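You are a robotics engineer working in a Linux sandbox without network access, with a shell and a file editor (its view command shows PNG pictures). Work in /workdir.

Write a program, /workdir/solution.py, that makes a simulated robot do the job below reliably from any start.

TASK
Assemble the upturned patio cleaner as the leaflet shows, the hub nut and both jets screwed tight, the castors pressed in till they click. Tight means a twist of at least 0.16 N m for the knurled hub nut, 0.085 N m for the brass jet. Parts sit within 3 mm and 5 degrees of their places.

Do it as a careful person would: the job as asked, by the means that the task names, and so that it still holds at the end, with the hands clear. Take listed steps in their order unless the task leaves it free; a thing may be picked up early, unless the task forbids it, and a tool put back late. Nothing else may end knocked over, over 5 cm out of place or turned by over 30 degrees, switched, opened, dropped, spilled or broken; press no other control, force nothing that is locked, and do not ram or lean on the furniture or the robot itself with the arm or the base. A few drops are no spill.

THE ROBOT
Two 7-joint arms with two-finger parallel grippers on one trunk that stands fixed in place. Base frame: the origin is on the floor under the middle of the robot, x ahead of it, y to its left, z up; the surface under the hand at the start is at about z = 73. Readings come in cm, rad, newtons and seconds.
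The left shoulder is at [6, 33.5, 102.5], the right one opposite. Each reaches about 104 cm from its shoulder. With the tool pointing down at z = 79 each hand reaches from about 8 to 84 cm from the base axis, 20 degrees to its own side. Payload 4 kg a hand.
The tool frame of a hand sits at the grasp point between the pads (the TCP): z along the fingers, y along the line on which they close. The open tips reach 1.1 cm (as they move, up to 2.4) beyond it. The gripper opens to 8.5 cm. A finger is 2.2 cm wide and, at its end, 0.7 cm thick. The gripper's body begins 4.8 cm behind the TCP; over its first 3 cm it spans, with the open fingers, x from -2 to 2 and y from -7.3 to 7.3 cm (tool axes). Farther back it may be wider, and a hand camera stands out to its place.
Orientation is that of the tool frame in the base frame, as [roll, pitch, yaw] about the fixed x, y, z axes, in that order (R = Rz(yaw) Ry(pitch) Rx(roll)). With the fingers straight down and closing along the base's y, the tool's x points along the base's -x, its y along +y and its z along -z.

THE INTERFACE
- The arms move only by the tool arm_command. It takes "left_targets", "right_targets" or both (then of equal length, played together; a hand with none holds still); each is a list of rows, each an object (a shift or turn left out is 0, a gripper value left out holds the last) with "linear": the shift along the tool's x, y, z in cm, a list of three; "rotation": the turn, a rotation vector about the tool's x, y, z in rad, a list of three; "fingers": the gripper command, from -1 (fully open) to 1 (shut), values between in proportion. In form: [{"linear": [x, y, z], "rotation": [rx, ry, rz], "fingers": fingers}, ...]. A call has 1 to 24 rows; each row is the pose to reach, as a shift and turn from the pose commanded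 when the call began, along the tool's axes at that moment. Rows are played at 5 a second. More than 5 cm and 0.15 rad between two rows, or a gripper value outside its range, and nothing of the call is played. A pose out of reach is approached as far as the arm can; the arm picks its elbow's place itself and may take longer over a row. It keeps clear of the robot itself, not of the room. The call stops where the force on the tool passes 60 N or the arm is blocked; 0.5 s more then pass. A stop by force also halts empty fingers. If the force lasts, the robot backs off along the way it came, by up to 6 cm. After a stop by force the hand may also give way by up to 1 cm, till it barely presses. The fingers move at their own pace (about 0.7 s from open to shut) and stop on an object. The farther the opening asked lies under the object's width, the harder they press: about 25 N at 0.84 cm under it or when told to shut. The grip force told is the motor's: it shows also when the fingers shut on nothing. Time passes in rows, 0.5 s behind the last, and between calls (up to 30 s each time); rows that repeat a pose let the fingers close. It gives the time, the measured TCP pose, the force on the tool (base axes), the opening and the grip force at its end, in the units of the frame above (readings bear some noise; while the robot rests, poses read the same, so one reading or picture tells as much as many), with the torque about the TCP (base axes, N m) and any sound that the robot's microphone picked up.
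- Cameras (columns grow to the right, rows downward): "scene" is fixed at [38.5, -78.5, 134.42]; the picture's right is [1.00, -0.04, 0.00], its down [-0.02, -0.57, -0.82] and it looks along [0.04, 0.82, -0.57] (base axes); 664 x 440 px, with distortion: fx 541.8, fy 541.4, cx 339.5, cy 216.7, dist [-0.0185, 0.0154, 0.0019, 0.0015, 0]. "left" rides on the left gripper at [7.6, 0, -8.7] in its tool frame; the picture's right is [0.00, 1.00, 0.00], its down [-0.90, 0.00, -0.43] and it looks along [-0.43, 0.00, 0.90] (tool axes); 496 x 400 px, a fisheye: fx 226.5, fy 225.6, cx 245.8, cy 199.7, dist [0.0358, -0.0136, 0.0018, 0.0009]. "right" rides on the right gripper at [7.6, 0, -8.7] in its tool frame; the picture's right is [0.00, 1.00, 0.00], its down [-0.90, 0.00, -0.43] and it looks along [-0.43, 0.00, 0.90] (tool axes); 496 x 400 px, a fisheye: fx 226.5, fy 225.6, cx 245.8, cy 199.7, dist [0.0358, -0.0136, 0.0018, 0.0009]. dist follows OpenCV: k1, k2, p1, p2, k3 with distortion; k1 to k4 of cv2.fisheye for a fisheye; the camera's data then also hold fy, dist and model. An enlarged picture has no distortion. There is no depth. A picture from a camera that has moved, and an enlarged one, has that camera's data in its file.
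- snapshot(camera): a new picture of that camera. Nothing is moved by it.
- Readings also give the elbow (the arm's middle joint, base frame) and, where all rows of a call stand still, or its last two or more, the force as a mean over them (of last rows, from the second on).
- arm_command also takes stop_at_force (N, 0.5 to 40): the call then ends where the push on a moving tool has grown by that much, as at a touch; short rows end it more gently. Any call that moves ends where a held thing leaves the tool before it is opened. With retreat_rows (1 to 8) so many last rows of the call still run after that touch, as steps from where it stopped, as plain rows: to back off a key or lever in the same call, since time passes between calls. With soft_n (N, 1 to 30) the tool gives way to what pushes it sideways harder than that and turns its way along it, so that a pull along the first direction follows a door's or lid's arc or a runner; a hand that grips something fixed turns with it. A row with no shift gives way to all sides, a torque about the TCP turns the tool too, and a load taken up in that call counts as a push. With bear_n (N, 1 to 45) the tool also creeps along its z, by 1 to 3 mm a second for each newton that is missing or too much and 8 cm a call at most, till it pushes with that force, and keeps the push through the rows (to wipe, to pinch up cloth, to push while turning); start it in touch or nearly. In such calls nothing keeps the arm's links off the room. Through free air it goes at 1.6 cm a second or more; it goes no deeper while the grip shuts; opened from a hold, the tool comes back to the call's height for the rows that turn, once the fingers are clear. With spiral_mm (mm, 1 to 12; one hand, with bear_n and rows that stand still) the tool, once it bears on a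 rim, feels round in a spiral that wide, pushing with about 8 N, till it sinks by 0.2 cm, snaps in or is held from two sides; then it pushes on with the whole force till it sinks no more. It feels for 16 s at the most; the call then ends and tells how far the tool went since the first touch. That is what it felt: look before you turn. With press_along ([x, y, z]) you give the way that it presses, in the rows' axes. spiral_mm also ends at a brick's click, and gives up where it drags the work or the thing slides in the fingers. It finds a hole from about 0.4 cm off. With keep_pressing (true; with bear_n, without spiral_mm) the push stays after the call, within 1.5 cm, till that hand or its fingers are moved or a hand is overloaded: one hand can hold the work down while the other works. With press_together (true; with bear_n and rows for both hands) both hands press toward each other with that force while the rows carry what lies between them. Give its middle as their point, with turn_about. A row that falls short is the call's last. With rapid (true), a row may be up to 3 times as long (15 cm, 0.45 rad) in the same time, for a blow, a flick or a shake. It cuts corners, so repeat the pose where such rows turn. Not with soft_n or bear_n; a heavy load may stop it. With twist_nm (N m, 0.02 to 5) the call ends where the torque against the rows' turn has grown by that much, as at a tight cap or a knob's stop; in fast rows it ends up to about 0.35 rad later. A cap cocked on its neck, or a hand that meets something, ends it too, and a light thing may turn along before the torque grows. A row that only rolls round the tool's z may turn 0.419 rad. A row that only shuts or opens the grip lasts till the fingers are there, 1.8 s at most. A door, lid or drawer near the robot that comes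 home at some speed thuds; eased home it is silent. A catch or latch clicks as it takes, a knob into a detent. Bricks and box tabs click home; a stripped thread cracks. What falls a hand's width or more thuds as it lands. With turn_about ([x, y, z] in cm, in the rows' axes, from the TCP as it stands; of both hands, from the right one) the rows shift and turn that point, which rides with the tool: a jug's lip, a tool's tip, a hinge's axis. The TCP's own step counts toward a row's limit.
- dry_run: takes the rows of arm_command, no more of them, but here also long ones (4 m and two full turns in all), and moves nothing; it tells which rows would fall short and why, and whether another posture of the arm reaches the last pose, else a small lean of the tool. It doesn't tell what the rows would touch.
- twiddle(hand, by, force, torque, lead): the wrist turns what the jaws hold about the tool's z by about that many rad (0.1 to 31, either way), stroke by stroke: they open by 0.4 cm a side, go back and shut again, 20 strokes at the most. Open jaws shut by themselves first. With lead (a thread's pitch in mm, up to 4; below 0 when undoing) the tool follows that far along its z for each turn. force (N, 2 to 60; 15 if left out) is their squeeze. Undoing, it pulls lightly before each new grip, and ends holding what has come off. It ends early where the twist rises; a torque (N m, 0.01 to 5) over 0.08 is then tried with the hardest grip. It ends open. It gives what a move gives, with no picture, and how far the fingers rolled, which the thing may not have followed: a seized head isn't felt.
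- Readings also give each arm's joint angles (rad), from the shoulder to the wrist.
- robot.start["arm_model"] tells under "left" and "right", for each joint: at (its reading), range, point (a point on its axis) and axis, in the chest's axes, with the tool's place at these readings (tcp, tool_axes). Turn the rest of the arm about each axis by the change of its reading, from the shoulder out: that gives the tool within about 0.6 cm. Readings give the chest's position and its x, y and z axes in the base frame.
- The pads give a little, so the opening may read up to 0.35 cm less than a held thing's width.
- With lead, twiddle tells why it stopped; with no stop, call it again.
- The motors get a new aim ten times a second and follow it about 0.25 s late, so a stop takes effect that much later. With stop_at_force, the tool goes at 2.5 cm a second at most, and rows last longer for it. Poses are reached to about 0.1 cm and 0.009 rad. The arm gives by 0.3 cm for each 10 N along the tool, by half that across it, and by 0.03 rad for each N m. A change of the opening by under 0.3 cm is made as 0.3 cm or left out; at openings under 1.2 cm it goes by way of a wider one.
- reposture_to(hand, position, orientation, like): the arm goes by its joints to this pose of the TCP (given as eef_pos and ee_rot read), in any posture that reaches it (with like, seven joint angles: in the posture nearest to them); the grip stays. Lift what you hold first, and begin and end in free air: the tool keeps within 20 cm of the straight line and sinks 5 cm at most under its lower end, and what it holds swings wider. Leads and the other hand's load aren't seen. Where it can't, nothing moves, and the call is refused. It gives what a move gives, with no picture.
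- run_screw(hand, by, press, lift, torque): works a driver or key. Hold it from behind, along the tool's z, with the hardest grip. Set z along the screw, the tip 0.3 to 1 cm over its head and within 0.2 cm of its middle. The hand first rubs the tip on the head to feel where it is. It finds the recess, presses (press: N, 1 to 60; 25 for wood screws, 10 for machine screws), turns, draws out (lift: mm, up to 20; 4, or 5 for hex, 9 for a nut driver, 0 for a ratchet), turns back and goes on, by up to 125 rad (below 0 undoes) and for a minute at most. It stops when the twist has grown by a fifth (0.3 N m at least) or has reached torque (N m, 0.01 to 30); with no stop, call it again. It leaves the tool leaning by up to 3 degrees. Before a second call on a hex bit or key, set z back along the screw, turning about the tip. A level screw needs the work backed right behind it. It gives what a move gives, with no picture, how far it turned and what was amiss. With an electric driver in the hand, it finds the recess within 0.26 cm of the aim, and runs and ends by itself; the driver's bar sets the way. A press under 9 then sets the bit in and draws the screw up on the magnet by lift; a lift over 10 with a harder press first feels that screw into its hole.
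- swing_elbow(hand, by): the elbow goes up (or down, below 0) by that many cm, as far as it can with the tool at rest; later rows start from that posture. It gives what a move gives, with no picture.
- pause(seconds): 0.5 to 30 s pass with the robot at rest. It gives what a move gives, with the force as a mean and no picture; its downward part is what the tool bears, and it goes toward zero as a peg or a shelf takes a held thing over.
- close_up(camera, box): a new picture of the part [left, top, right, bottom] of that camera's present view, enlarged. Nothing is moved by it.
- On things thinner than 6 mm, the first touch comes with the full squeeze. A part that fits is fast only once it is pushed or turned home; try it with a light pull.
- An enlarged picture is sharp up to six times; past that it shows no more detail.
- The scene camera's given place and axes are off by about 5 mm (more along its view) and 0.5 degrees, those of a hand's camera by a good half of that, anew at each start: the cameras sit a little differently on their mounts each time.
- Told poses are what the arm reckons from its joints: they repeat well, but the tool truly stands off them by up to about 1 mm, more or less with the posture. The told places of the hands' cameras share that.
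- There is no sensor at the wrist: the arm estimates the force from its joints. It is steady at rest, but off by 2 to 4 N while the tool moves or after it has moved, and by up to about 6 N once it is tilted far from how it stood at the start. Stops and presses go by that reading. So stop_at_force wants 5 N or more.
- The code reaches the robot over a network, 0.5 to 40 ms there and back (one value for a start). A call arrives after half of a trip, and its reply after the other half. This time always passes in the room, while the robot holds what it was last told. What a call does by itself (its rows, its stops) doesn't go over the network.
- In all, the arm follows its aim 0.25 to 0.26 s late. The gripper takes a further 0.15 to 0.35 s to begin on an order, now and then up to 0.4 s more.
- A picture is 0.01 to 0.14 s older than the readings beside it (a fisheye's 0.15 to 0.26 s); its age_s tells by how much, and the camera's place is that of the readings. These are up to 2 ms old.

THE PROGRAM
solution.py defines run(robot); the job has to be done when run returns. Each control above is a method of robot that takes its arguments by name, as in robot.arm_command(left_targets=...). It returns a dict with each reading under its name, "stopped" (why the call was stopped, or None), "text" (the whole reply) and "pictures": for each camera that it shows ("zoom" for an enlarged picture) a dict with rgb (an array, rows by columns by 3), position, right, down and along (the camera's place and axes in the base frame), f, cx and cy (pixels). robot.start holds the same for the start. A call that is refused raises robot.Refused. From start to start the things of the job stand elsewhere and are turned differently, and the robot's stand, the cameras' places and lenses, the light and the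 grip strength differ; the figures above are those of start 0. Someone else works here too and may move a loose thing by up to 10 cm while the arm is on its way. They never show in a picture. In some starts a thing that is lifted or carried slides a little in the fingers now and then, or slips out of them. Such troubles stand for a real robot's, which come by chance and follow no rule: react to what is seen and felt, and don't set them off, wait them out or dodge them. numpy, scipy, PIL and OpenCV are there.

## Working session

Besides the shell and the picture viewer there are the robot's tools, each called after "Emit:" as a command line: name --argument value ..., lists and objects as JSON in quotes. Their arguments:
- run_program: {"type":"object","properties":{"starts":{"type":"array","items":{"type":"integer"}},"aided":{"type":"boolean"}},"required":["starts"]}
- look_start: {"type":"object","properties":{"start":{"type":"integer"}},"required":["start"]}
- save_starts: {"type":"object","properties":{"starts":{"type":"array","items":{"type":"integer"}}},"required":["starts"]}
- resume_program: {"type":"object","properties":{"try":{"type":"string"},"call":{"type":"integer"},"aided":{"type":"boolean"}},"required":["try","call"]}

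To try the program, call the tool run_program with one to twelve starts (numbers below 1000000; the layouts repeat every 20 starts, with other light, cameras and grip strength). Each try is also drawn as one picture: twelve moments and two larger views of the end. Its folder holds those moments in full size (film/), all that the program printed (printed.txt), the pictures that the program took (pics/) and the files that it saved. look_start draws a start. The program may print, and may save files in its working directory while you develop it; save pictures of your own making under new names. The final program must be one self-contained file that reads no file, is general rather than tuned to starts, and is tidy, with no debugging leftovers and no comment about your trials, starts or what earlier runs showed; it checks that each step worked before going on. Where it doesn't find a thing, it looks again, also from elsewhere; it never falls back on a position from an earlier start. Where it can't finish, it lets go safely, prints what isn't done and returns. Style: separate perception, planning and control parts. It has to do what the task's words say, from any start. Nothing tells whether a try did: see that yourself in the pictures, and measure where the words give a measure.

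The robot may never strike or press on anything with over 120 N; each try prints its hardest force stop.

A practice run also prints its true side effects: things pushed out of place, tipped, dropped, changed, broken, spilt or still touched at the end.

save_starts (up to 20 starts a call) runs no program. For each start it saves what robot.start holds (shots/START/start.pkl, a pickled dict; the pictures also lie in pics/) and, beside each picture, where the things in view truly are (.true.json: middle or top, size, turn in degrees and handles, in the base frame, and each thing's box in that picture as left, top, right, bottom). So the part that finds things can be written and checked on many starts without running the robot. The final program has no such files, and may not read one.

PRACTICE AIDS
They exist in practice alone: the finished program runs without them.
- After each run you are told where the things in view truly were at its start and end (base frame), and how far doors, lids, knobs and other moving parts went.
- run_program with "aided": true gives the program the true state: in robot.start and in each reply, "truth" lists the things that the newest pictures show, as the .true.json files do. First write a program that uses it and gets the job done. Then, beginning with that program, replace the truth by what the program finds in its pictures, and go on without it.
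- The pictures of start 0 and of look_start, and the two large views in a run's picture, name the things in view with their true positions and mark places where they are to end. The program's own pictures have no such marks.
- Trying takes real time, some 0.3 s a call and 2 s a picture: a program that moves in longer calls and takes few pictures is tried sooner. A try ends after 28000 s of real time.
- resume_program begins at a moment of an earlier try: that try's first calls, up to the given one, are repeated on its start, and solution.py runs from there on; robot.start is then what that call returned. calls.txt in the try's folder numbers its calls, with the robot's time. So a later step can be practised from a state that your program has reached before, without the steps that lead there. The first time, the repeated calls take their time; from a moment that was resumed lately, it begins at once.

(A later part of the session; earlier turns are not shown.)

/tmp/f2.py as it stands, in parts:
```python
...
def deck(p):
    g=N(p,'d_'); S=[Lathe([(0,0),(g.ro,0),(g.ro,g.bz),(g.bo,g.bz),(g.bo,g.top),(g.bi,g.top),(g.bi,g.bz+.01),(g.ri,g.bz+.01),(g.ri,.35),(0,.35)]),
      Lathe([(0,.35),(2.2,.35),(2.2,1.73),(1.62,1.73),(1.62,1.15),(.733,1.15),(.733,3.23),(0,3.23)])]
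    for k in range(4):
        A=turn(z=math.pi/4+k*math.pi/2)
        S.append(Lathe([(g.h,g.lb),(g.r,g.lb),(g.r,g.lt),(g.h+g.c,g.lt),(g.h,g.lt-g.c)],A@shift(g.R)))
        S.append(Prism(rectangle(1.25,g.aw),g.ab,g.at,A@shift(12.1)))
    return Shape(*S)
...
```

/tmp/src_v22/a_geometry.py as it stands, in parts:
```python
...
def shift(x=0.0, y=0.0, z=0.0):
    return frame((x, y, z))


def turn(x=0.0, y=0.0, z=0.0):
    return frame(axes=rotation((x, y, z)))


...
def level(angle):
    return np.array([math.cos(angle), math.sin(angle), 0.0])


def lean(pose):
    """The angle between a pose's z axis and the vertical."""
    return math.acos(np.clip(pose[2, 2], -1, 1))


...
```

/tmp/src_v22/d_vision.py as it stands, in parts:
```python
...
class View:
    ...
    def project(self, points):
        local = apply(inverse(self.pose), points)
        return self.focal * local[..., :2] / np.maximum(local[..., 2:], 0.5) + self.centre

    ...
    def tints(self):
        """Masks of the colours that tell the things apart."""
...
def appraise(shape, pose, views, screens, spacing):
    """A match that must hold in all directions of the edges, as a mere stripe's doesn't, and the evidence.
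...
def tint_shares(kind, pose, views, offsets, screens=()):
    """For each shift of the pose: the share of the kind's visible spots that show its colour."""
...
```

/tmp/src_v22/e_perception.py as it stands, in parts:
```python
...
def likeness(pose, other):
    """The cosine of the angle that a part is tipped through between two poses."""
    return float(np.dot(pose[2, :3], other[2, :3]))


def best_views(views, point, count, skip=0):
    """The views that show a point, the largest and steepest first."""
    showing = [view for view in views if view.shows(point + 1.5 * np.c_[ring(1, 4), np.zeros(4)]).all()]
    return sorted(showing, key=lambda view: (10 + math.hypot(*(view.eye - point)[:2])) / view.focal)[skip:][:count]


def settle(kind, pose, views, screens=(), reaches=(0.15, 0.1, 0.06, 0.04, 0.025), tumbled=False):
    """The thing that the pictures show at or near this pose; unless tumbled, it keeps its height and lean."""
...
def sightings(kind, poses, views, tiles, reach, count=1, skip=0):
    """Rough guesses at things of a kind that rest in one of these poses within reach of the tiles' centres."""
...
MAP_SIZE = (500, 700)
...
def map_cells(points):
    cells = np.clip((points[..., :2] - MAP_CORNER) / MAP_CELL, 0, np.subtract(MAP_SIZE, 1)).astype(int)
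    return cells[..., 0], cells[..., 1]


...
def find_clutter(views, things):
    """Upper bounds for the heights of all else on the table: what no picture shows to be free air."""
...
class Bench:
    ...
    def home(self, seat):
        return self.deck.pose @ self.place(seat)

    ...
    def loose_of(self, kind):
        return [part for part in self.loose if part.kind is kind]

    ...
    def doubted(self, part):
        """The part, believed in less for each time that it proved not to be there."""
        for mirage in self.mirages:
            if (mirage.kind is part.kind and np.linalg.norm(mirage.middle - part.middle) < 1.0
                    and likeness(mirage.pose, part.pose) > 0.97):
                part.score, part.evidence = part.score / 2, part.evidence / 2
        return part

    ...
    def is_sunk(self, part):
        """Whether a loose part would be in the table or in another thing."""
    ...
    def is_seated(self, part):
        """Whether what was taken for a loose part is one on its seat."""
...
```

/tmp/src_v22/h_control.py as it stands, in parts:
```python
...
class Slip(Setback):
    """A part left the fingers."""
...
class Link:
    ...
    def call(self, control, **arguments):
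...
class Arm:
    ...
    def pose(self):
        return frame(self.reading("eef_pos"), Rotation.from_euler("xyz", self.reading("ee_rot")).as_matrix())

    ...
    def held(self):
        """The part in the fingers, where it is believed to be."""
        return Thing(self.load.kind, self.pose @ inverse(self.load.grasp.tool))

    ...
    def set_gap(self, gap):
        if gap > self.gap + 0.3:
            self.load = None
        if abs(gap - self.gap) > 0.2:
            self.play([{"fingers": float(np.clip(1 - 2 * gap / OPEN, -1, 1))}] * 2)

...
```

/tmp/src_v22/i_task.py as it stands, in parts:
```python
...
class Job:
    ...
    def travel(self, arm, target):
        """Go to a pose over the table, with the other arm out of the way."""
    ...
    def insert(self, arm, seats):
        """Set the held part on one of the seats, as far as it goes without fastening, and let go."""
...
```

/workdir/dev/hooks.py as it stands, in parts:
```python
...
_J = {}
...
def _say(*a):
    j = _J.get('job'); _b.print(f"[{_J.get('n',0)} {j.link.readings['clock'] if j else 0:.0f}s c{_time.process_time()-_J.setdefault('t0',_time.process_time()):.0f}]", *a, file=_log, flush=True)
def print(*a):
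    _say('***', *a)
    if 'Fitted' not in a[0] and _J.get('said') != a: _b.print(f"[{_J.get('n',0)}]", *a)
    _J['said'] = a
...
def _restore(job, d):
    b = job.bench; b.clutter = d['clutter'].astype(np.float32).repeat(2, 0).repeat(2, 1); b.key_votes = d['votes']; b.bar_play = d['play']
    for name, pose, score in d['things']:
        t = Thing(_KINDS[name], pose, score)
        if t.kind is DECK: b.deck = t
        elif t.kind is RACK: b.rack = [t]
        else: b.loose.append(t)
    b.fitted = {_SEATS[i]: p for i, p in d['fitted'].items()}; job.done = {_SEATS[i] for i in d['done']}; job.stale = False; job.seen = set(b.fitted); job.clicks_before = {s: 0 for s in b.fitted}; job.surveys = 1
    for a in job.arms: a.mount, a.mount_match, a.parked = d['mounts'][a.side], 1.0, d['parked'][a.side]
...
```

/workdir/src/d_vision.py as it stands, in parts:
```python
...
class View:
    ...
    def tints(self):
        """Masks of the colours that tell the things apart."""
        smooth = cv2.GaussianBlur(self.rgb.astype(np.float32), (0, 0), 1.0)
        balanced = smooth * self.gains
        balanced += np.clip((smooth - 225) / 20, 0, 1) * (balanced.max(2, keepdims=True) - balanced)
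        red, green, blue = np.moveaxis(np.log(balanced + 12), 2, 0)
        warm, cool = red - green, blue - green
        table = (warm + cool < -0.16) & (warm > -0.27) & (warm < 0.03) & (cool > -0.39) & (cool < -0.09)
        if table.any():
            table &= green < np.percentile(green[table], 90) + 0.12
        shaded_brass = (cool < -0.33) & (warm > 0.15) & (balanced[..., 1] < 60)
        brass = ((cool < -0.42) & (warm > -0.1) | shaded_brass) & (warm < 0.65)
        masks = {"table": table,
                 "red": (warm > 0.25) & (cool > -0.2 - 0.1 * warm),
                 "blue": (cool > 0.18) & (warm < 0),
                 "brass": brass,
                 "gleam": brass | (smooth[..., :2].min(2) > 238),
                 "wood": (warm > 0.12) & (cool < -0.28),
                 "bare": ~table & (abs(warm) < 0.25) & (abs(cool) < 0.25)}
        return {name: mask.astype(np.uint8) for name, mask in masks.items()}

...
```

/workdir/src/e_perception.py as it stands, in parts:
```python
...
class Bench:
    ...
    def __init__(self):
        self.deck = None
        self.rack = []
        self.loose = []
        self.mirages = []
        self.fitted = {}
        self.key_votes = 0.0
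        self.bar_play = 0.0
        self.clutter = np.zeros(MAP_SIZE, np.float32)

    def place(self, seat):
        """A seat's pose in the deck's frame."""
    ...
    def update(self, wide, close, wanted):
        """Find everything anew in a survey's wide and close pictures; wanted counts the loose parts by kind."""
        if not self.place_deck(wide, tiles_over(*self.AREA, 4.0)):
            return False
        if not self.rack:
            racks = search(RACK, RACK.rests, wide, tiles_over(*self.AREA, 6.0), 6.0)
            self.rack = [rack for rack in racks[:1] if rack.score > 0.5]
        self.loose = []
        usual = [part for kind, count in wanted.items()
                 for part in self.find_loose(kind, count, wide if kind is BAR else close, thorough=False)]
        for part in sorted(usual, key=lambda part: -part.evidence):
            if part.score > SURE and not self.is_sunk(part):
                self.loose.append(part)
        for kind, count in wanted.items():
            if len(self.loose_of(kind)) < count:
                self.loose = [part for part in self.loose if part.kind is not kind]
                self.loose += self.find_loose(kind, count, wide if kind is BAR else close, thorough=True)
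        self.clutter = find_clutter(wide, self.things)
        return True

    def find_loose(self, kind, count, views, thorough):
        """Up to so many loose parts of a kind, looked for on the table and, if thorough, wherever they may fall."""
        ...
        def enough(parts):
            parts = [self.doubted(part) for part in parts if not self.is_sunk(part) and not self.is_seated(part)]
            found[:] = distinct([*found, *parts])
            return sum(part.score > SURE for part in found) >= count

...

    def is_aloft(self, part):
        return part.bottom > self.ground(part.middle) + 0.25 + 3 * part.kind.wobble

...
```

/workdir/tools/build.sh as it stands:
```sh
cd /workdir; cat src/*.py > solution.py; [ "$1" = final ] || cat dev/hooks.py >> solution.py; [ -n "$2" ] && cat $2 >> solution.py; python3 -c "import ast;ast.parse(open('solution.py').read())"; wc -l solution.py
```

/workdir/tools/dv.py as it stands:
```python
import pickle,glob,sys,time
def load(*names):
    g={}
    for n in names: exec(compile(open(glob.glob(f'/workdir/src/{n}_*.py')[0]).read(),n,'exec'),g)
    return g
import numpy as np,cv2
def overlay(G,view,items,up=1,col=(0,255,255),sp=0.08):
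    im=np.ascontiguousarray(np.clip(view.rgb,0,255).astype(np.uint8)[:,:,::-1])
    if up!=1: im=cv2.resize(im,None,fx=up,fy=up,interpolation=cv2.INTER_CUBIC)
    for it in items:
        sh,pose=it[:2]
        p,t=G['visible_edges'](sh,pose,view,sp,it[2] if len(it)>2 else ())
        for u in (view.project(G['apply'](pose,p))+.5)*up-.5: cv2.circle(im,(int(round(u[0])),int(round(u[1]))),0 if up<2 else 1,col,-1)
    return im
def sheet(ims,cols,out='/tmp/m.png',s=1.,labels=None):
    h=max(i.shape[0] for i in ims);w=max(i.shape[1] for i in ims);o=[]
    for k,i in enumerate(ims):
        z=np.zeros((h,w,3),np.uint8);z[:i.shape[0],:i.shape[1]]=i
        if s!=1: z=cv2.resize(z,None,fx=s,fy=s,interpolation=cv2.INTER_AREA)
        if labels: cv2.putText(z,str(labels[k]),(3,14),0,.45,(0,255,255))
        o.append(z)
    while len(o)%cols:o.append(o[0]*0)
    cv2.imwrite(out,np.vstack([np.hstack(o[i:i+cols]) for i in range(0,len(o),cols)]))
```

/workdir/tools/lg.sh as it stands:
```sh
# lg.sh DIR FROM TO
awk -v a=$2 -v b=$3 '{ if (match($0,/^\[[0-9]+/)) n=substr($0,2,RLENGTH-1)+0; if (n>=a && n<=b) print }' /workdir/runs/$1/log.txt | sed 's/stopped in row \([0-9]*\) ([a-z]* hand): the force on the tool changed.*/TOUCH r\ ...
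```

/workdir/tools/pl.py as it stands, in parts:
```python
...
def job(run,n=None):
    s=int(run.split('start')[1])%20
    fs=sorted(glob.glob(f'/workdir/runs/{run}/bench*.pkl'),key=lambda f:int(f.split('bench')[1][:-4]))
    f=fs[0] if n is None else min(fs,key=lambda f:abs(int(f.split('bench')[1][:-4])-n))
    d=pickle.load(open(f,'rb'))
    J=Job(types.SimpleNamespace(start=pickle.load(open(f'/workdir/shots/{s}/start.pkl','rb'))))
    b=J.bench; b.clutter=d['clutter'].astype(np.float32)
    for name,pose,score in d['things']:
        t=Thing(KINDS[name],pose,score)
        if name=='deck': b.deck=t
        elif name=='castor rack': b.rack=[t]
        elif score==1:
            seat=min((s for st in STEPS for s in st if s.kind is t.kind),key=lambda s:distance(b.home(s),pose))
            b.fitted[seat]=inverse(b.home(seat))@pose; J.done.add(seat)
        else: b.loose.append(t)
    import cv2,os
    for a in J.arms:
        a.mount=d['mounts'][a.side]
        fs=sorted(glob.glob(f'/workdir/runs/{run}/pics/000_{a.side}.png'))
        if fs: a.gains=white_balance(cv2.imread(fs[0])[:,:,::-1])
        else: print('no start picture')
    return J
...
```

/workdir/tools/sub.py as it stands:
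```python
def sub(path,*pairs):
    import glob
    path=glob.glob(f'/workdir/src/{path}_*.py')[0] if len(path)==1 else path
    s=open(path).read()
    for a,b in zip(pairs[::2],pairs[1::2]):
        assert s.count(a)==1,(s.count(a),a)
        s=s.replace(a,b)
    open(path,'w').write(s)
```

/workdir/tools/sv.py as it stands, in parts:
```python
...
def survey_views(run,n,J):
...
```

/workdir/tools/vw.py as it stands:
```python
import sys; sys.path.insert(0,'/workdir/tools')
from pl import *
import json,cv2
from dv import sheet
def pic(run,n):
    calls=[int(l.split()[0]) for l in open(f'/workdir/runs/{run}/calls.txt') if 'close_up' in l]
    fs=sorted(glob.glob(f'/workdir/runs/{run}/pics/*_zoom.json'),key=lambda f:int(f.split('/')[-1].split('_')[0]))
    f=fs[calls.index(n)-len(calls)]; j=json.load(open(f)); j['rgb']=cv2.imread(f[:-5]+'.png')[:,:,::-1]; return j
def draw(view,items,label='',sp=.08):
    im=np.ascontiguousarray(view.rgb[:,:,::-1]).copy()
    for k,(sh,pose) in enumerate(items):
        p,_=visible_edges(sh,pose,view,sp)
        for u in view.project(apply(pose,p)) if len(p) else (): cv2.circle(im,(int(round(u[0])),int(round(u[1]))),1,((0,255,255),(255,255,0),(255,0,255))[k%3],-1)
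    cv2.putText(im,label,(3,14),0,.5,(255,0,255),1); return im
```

View /tmp/m.png

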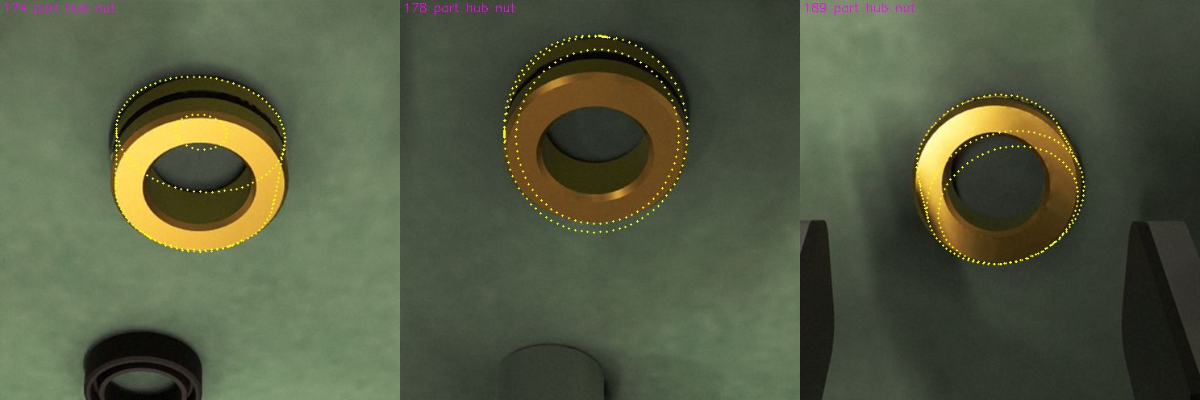

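```bash
cd /workdir; cat > /tmp/t4.py <<'E'
import sys; sys.path.insert(0,'/workdir/tools')
from sv import *
from vw import draw
run=sys.argv[1]; n=int(sys.argv[2]); kind=getattr(M,sys.argv[3]); at=np.array(eval(sys.argv[4]),float)
J=job(run,n); wide,close=survey_views(run,n,J); b=J.bench
screens=[t.screen for t in b.things if t not in b.loose]
ims=[]
for v in best_views(close,at,4):
    G=sightings(kind,kind.rests,[v],[at],1.0)
    s=settle(kind,G[0].pose if G else shift(*at)@kind.rests[0],[v],screens)
    print(len(G),G and round(G[0].score,2),round(s.score,2),s.middle,np.array(appraise(kind.shape,s.pose,[v],screens,.07)),tint_shares(kind,s.pose,[v],np.zeros((1,3)),screens))
    u=v.project(s.middle).astype(int); im=draw(v,[(kind.shape,s.pose)]); m=np.dstack([v.tints[kind.tint]*255]*3)
    c=lambda x:cv2.resize(np.pad(x,((60,60),(60,60),(0,0)))[u[1]:u[1]+120,u[0]:u[0]+120],(300,300))
    ims.append(np.vstack([c(v.rgb[:,:,::-1]),c(m)]))
cv2.imwrite('/tmp/m.png',np.hstack(ims))
E
python3 /tmp/t4.py 034_start68 66 NUT "(51.1,9.1,73)"
```

```text
1 0.25 0.25 [51.15  9.21 73.74] [ 0.8  10.01] [0.15]
```

View /tmp/m.png

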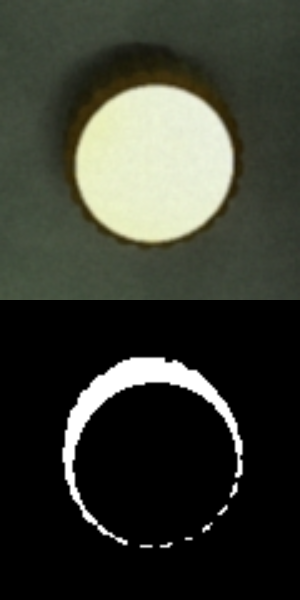

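```bash
cd /workdir; cat > /tmp/t5.py <<'E'
import glob,cv2,json,numpy as np
out=[]
for d in sorted(glob.glob('/workdir/runs/03[4]_*')+glob.glob('/workdir/runs/02[0-27]_*')):
    fs=sorted(glob.glob(d+'/pics/*_zoom.png'))
    if len(fs)<44: continue
    r=[]
    for part in (fs[2:22],fs[24:44]):
        v=np.array([cv2.GaussianBlur(cv2.imread(f),(0,0),2)[...,1:].min(2).max() for f in part]); r.append(int(np.percentile(v,85)))
    out.append(r)
print(sorted(sum(out,[])))
E
python3 /tmp/t5.py
```

```text
[226, 232, 233, 238, 239, 239, 239, 242, 243, 244, 244, 246, 246, 247, 247, 247, 248, 249, 250, 250, 250, 250, 250, 251, 251, 252, 252, 253, 254, 254, 255, 255, 255, 255, 255, 255, 255, 255, 255, 255, 255, 255, 255, 255, 255, 255, 255, 255, 255, 255, 255, 255, 255, 255, 255, 255, 255, 255, 255, 255, 255, 255]
```

```bash
cd /workdir; python3 - <<'E'
import sys,re; sys.path.insert(0,'/workdir/tools')
from sub import sub
sub('d','min(2) > 238','min(2) > 210','(smooth - 225) / 20','(smooth - 210) / 25')
sub('e','''        self.clutter = np.zeros(MAP_SIZE, np.float32)
''','''        self.clutter = np.zeros(MAP_SIZE, np.float32)
        self.first_clutter = None
''','''            if len(self.loose_of(kind)) < count:
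''','''            if len(self.loose_of(kind)) < count and self.first_clutter is not None:
''','''        self.clutter = find_clutter(wide, self.things)
''','''        self.clutter = find_clutter(wide, self.things)
        if self.first_clutter is None:
            self.first_clutter = self.clutter
''','''            parts = [self.doubted(part) for part in parts if not self.is_sunk(part) and not self.is_seated(part)]
''','''            parts = [self.doubted(part) for part in parts
                     if not (self.is_sunk(part) or self.is_seated(part) or self.is_foreign(part))]
''','''    def is_aloft(self, part):
''','''    def is_foreign(self, part):
        """Whether what was taken for a fallen part is more likely something else that lay there from the start."""
        usual = max(likeness(pose, part.pose) for pose in (*part.kind.rests, *part.kind.perches)) > 0.98
        return (not usual and part.score < 0.65 and self.first_clutter is not None
                and self.first_clutter[map_cells(part.middle)] > 0)

    def is_aloft(self, part):
''')
sub('dev/hooks.py',"b.key_votes = d['votes'];","b.key_votes = d['votes']; b.first_clutter = b.clutter;")
sub('tools/pl.py',"b.clutter=d['clutter'].astype(np.float32)","b.clutter=d['clutter'].astype(np.float32); b.first_clutter=pickle.load(open(fs[0],'rb'))['clutter']")
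E
python3 /tmp/t4.py 034_start68 66 NUT "(51.1,9.1,73)"; for a in "61 60 80" "64 500 514" "76 165 179" "76 405 425" "76 590 603"; do set -- $a; echo "== $1"; sh tools/lg.sh 034_start$1 $2 $3 170 | grep -v "seat s0" | tail -7; done
```

```text
1 0.97 0.8 [51.15  9.21 73.74] [ 0.8  10.02] [0.92]
== 61
 brass jet 31.9,10.5,73.8 63 lean 90 s0.57 
 brass jet 50.1,-19.1,73.8 -129 lean 90 s0.57
[68] CHOOSE ball bearing [51.51 25.06 73.62] left cost 1.82 w3.20 grasp 1.41 spare 1.4 pick tilt 0d camyaw -61 place tilt 1d camyaw -75 [47.87 8.43 74.26] seat
[75] part ball bearing s0.94 lean 0 [51.51 25.15 73.63] [0. 0.09 0.01 0. 0. 0.02]
[76] TRUE ball bearing [44.6 25.1 73.6] -72.0 tilt 0
[79] part ball bearing s0.94 lean 0 [51.51 25.15 73.63] [0. 0. 0. 0. 0. 0.]
[79] *** Setback: the ball bearing isn't where it was seen
== 64
[502] {'bear_n': 30.0} [53.72, -2.02, 82.16] F [-6.2, -5.4, 30.3] gap 0.0 heard: snap
[508] stance castor [-0.06 0.01 -0.2 ] lean 0.002 yaw 0 s0.74
[508] *** Fitted: castor
[508] CHOOSE castor [25.24 14.85 73.94] right cost 3.23 w3.00 grasp 0.49 spare 1.4 pick tilt 0d camyaw 177 place tilt 6u camyaw 30 [25.19 23.07 74.07] STOPOVER
[513] part castor s0.75 lean 92 [25.14 14.02 73.93] [-0.1 -0.84 -0.01 -2.76 1.42 -0.23]
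[513] *** Setback: the castor lies otherwise than planned for
[513] CHOOSE castor [25.14 14.02 73.93] right cost 3.36 w3.00 grasp 0.42 spare 1.4 pick tilt 5d camyaw 129 place tilt 5d camyaw 30 [24.79 21.03 74.07] STOPOVER
== 76
[174] part hub nut s0.77 lean 0 [60.39 24.08 73.74] [ 0.06 -0.07 0. 0. 0. -0. ]
[175] TRUE knurled hub nut [64.4 31.1 73.7] -24.0 tilt 0
[178] part hub nut s0.77 lean 0 [60.39 24.08 73.74] [0. 0. 0. 0. 0. 0.]
[178] *** Setback: the hub nut isn't where it was seen
== 76
[418] TRUE brass jet [53.4 -4.4 77.7] 18.0 tilt 1
[419] TRUE brass jet [53.4 -4.4 78.2] 17.0 tilt 2
[419] release [ 0.04 -0.02 0.54] F [1.4, 1.5, 4.0]
[420] TRUE brass jet [53.3 11.2 78.2] 165.0 tilt 2
[424] stance brass jet [-0.05 0.02 0.79] lean 0.021 yaw 18 s0.53
[424] *** Setback: the brass jet doesn't sit right
[425] CHOOSE brass jet [53.4 11.18 78.57] left cost 0.55 w1.60 grasp 0.12 spare 1.4 pick tilt 1d camyaw -75 place tilt 1u camyaw -78 [53.43 11.24 76.81] seat
== 76
[594] TRUE castor [42.4 13.3 77.1] -179.0 tilt 1
[595] TRUE castor [42.9 12.7 77. ] -90.0 tilt 1
[600] stance castor [0.01 0.01 0.08] lean 0.007 yaw -1 s0.72
[602] *** Setback: the right hand fell short
```

```bash
cd /workdir; sh tools/lg.sh 034_start76 585 625 200 | grep -v "seat s0"; sed -n 596,612p runs/034_start76/calls.txt | tr '\n' ';'; grep -h "fell short" runs/0[23]*/log.txt | wc -l
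```

```text
[589] stance castor [-0.05 -0.04 -0.05] lean 0.012 yaw -180 s0.66
[594] TRUE castor [42.4 13.3 77.1] -179.0 tilt 1
[595] TRUE castor [42.9 12.7 77. ] -90.0 tilt 1
[600] stance castor [0.01 0.01 0.08] lean 0.007 yaw -1 s0.72
[602] *** Setback: the right hand fell short
[609] stance castor [-0.02 -0.06 0.03] lean 0.004 yaw -1 s0.73
[612] {'sf': 6.0} [42.93, 12.81, 82.28] F [-1.0, -0.9, 0.8] gap 0.0 TOUCH r7
[613] {'bear_n': 30.0} [42.95, 12.89, 82.14] F [-6.6, -9.8, 29.8] gap 0.0 heard: snap
[619] stance castor [ 0. -0.05 -0.09] lean 0.004 yaw -1 s0.75
[619] *** Fitted: castor
[619] CHOOSE castor [67.95 13.89 73.9 ] left cost 4.22 w5.87 grasp 1.19 spare 1.4 pick tilt 0d camyaw -120 place tilt 1d camyaw -147 [65.97 19.79 74.07] STOPOVER
596 1228.8 s arm_command;597 1229.5 s arm_command;598 1230.5 s pause;599 1230.6 s close_up;600 1231.0 s close_up;601 1232.8 s arm_command;602 1234.4 s arm_command;603 1236.6 s reposture_to;604 1238.5 s reposture_to;605 1240.4 s reposture_to;606 1241.7 s arm_command;607 1242.7 s pause;608 1242.8 s close_up;609 1243.2 s close_up;610 1245.0 s arm_command;611 1247.6 s arm_command;612 1249.6 s arm_command;1
```

```bash
cd /workdir; python3 - <<'E'
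import sys,re; sys.path.insert(0,'/workdir/tools')
from sub import sub
sub('i','''        if math.hypot(*stance[:2, 3]) > 0.35 or stance[2, 3] > seat.slack + 0.35 or lean(stance) > 0.15:
''','''        highest = seat.slack + (0.6 if seat.twist else 0.35)
        if math.hypot(*stance[:2, 3]) > 0.35 or stance[2, 3] > highest or lean(stance) > 0.15:
''')
E
cat dev/drop.py; sed -n 1,135p src/c_models.py | sed -n 1,90p
```

```text
_ins = Job.insert
_dropped = []
def _insert(job, arm, seats):
    kind = arm.load.kind
    n = sum(s.kind is kind for s in job.done)
    rng = _J.setdefault('rng', np.random.default_rng(int(abs(job.bench.deck.pose[0, 3]) * 1000)))
    if (kind, n) in _dropped or (kind is CASTOR and n > 1): return _ins(job, arm, seats)
    _dropped.append((kind, n))
    b = job.bench; o = arm.load.origin[:3, 3]; d = b.deck.pose[:3, 3]
    mode = rng.choice(['way', 'way', 'deck', 'rack'])
    if mode == 'rack' and b.rack: p = apply(b.rack[0].pose, (rng.uniform(-9, 9), rng.uniform(-2, 2), 0))
    elif mode == 'deck': p = d + level(rng.uniform(0, 7)) * rng.uniform(2, 12)
    else: p = o + (d - o) * rng.uniform(0, .7)
    T = arm.pose.copy(); T[:2, 3] = p[:2]
    try: job.travel(arm, T @ turn(y=rng.uniform(-.2, .2), z=rng.uniform(-.3, .3)))
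    except Setback: pass
    _say('DROP', kind.name, mode, arm.held.middle)
    arm.set_gap(arm.gap + 2); job.link.call('pause', seconds=3.0)
    raise Slip('dropped on purpose')
Job.insert = _insert


# ======================================================================================
# What the things look like (cm; z runs up from each part's lowest face as it is fitted)
# ======================================================================================

TABLE = 73.0
DECK_FLOOR = 0.35
DECK_WALL = 10.8
QUARTER = math.pi / 2


@dataclasses.dataclass(eq=False)
class Grip:
    """Two faces to hold a part by. The frame lies midway between them, its y across them."""

    place: np.ndarray
    width: float
    patch: tuple


@dataclasses.dataclass(eq=False)
class Kind:
    """A sort of thing: its shape, spots of its colour, and the ways it can be held.

    rests are its usual poses on the table, perches those in the rack, and falls those it may drop into.
    rolls are the turns about its own axis that change its looks.
    The pads stay keep_off above its lowest face as it is fitted.
    """

    name: str
    shape: Shape
    tint: str
    spots: np.ndarray
    rests: list
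    perches: list = ()
    falls: list = ()
    rolls: tuple = (0.0,)
    grips: list = ()
    keep_off: float = 0.0
    wobble: float = 0.01

    def middle(self):
        return (self.shape.cloud.min(0) + self.shape.cloud.max(0)) / 2

    def radius(self):
        return np.linalg.norm(self.shape.cloud - self.middle, axis=1).max()


def yaws(count, period=2 * math.pi):
    return [turn(z=period * index / count) for index in range(count)]


def all_round(rest, count):
    return [yaw @ rest for yaw in yaws(count)]


def spots(radius, *heights):
    return np.vstack([np.c_[ring(radius, 10), np.full(10, z)] for z in heights])


def round_grips(radius, bottom, top):
    return [Grip(yaw @ shift(z=(bottom + top) / 2), 2 * radius, (0.0, (top - bottom) / 2))
            for yaw in yaws(12, math.pi)]


def on_edge(radius, height):
    return shift(z=radius) @ turn(x=QUARTER) @ shift(z=-height / 2)


def upside_down(height):
    return shift(z=height) @ turn(x=math.pi)


BEARING = Kind(
    "ball bearing",
    Shape(Lathe([(0.75, 0), (1.6, 0), (1.6, 1.18), (1.52, 1.26), (0.83, 1.26), (0.75, 1.18)],
                marks=[(radius, z) for radius in (1.03, 1.33) for z in (0, 1.26)])),
    "red", spots(1.18, -0.01, 1.27), rests=[np.eye(4)], falls=all_round(on_edge(1.6, 1.26), 24),
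    grips=round_grips(1.6, 0.1, 1.2), keep_off=0.68)

COLLAR = Kind(
    "blue collar",
    Shape(Lathe([(0.75, 0), (1.4, 0), (1.4, 0.72), (1.344, 0.776), (0.83, 0.776), (0.75, 0.7)])),
    "blue", np.r_[spots(1.08, -0.01, 0.79), spots(1.41, 0.4)],
    rests=[np.eye(4)], falls=all_round(on_edge(1.4, 0.776), 24),
    grips=round_grips(1.4, 0.05, 0.72), keep_off=0.15)
```

```bash
cd /workdir; cat > dev/drop.py <<'E'

_ins = Job.insert
_dropped = []
def _insert(job, arm, seats):
    kind = arm.load.kind
    n = sum(s.kind is kind for s in job.done)
    rng = _J.setdefault('rng', np.random.default_rng(int(abs(job.bench.deck.pose[0, 3]) * 1000)))
    if (kind, n) in _dropped: return _ins(job, arm, seats)
    _dropped.append((kind, n))
    b = job.bench; o = arm.load.origin[:3, 3]; d = b.home(seats[rng.integers(len(seats))])[:3, 3]
    mode = rng.choice(['lift', 'way', 'way', 'seat'])
    if mode == 'lift': p = o
    elif mode == 'seat': p = d + level(rng.uniform(0, 7)) * rng.uniform(0, 4)
    else: p = o + (d - o) * rng.uniform(0.2, .9)
    T = arm.pose.copy(); T[:2, 3] = p[:2]
    try:
        if mode != 'lift': job.travel(arm, T @ turn(y=rng.uniform(-.2, .2), z=rng.uniform(-.3, .3)))
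    except Setback: pass
    _say('DROP', kind.name, mode, arm.held.middle)
    arm.set_gap(arm.gap + 2); job.link.call('pause', seconds=3.0)
    _J['said'] = ('Setback: drop',)
    raise Slip('drop')
Job.insert = _insert
E
sh tools/build.sh dev dev/drop.py
```

```text
2650 solution.py
```

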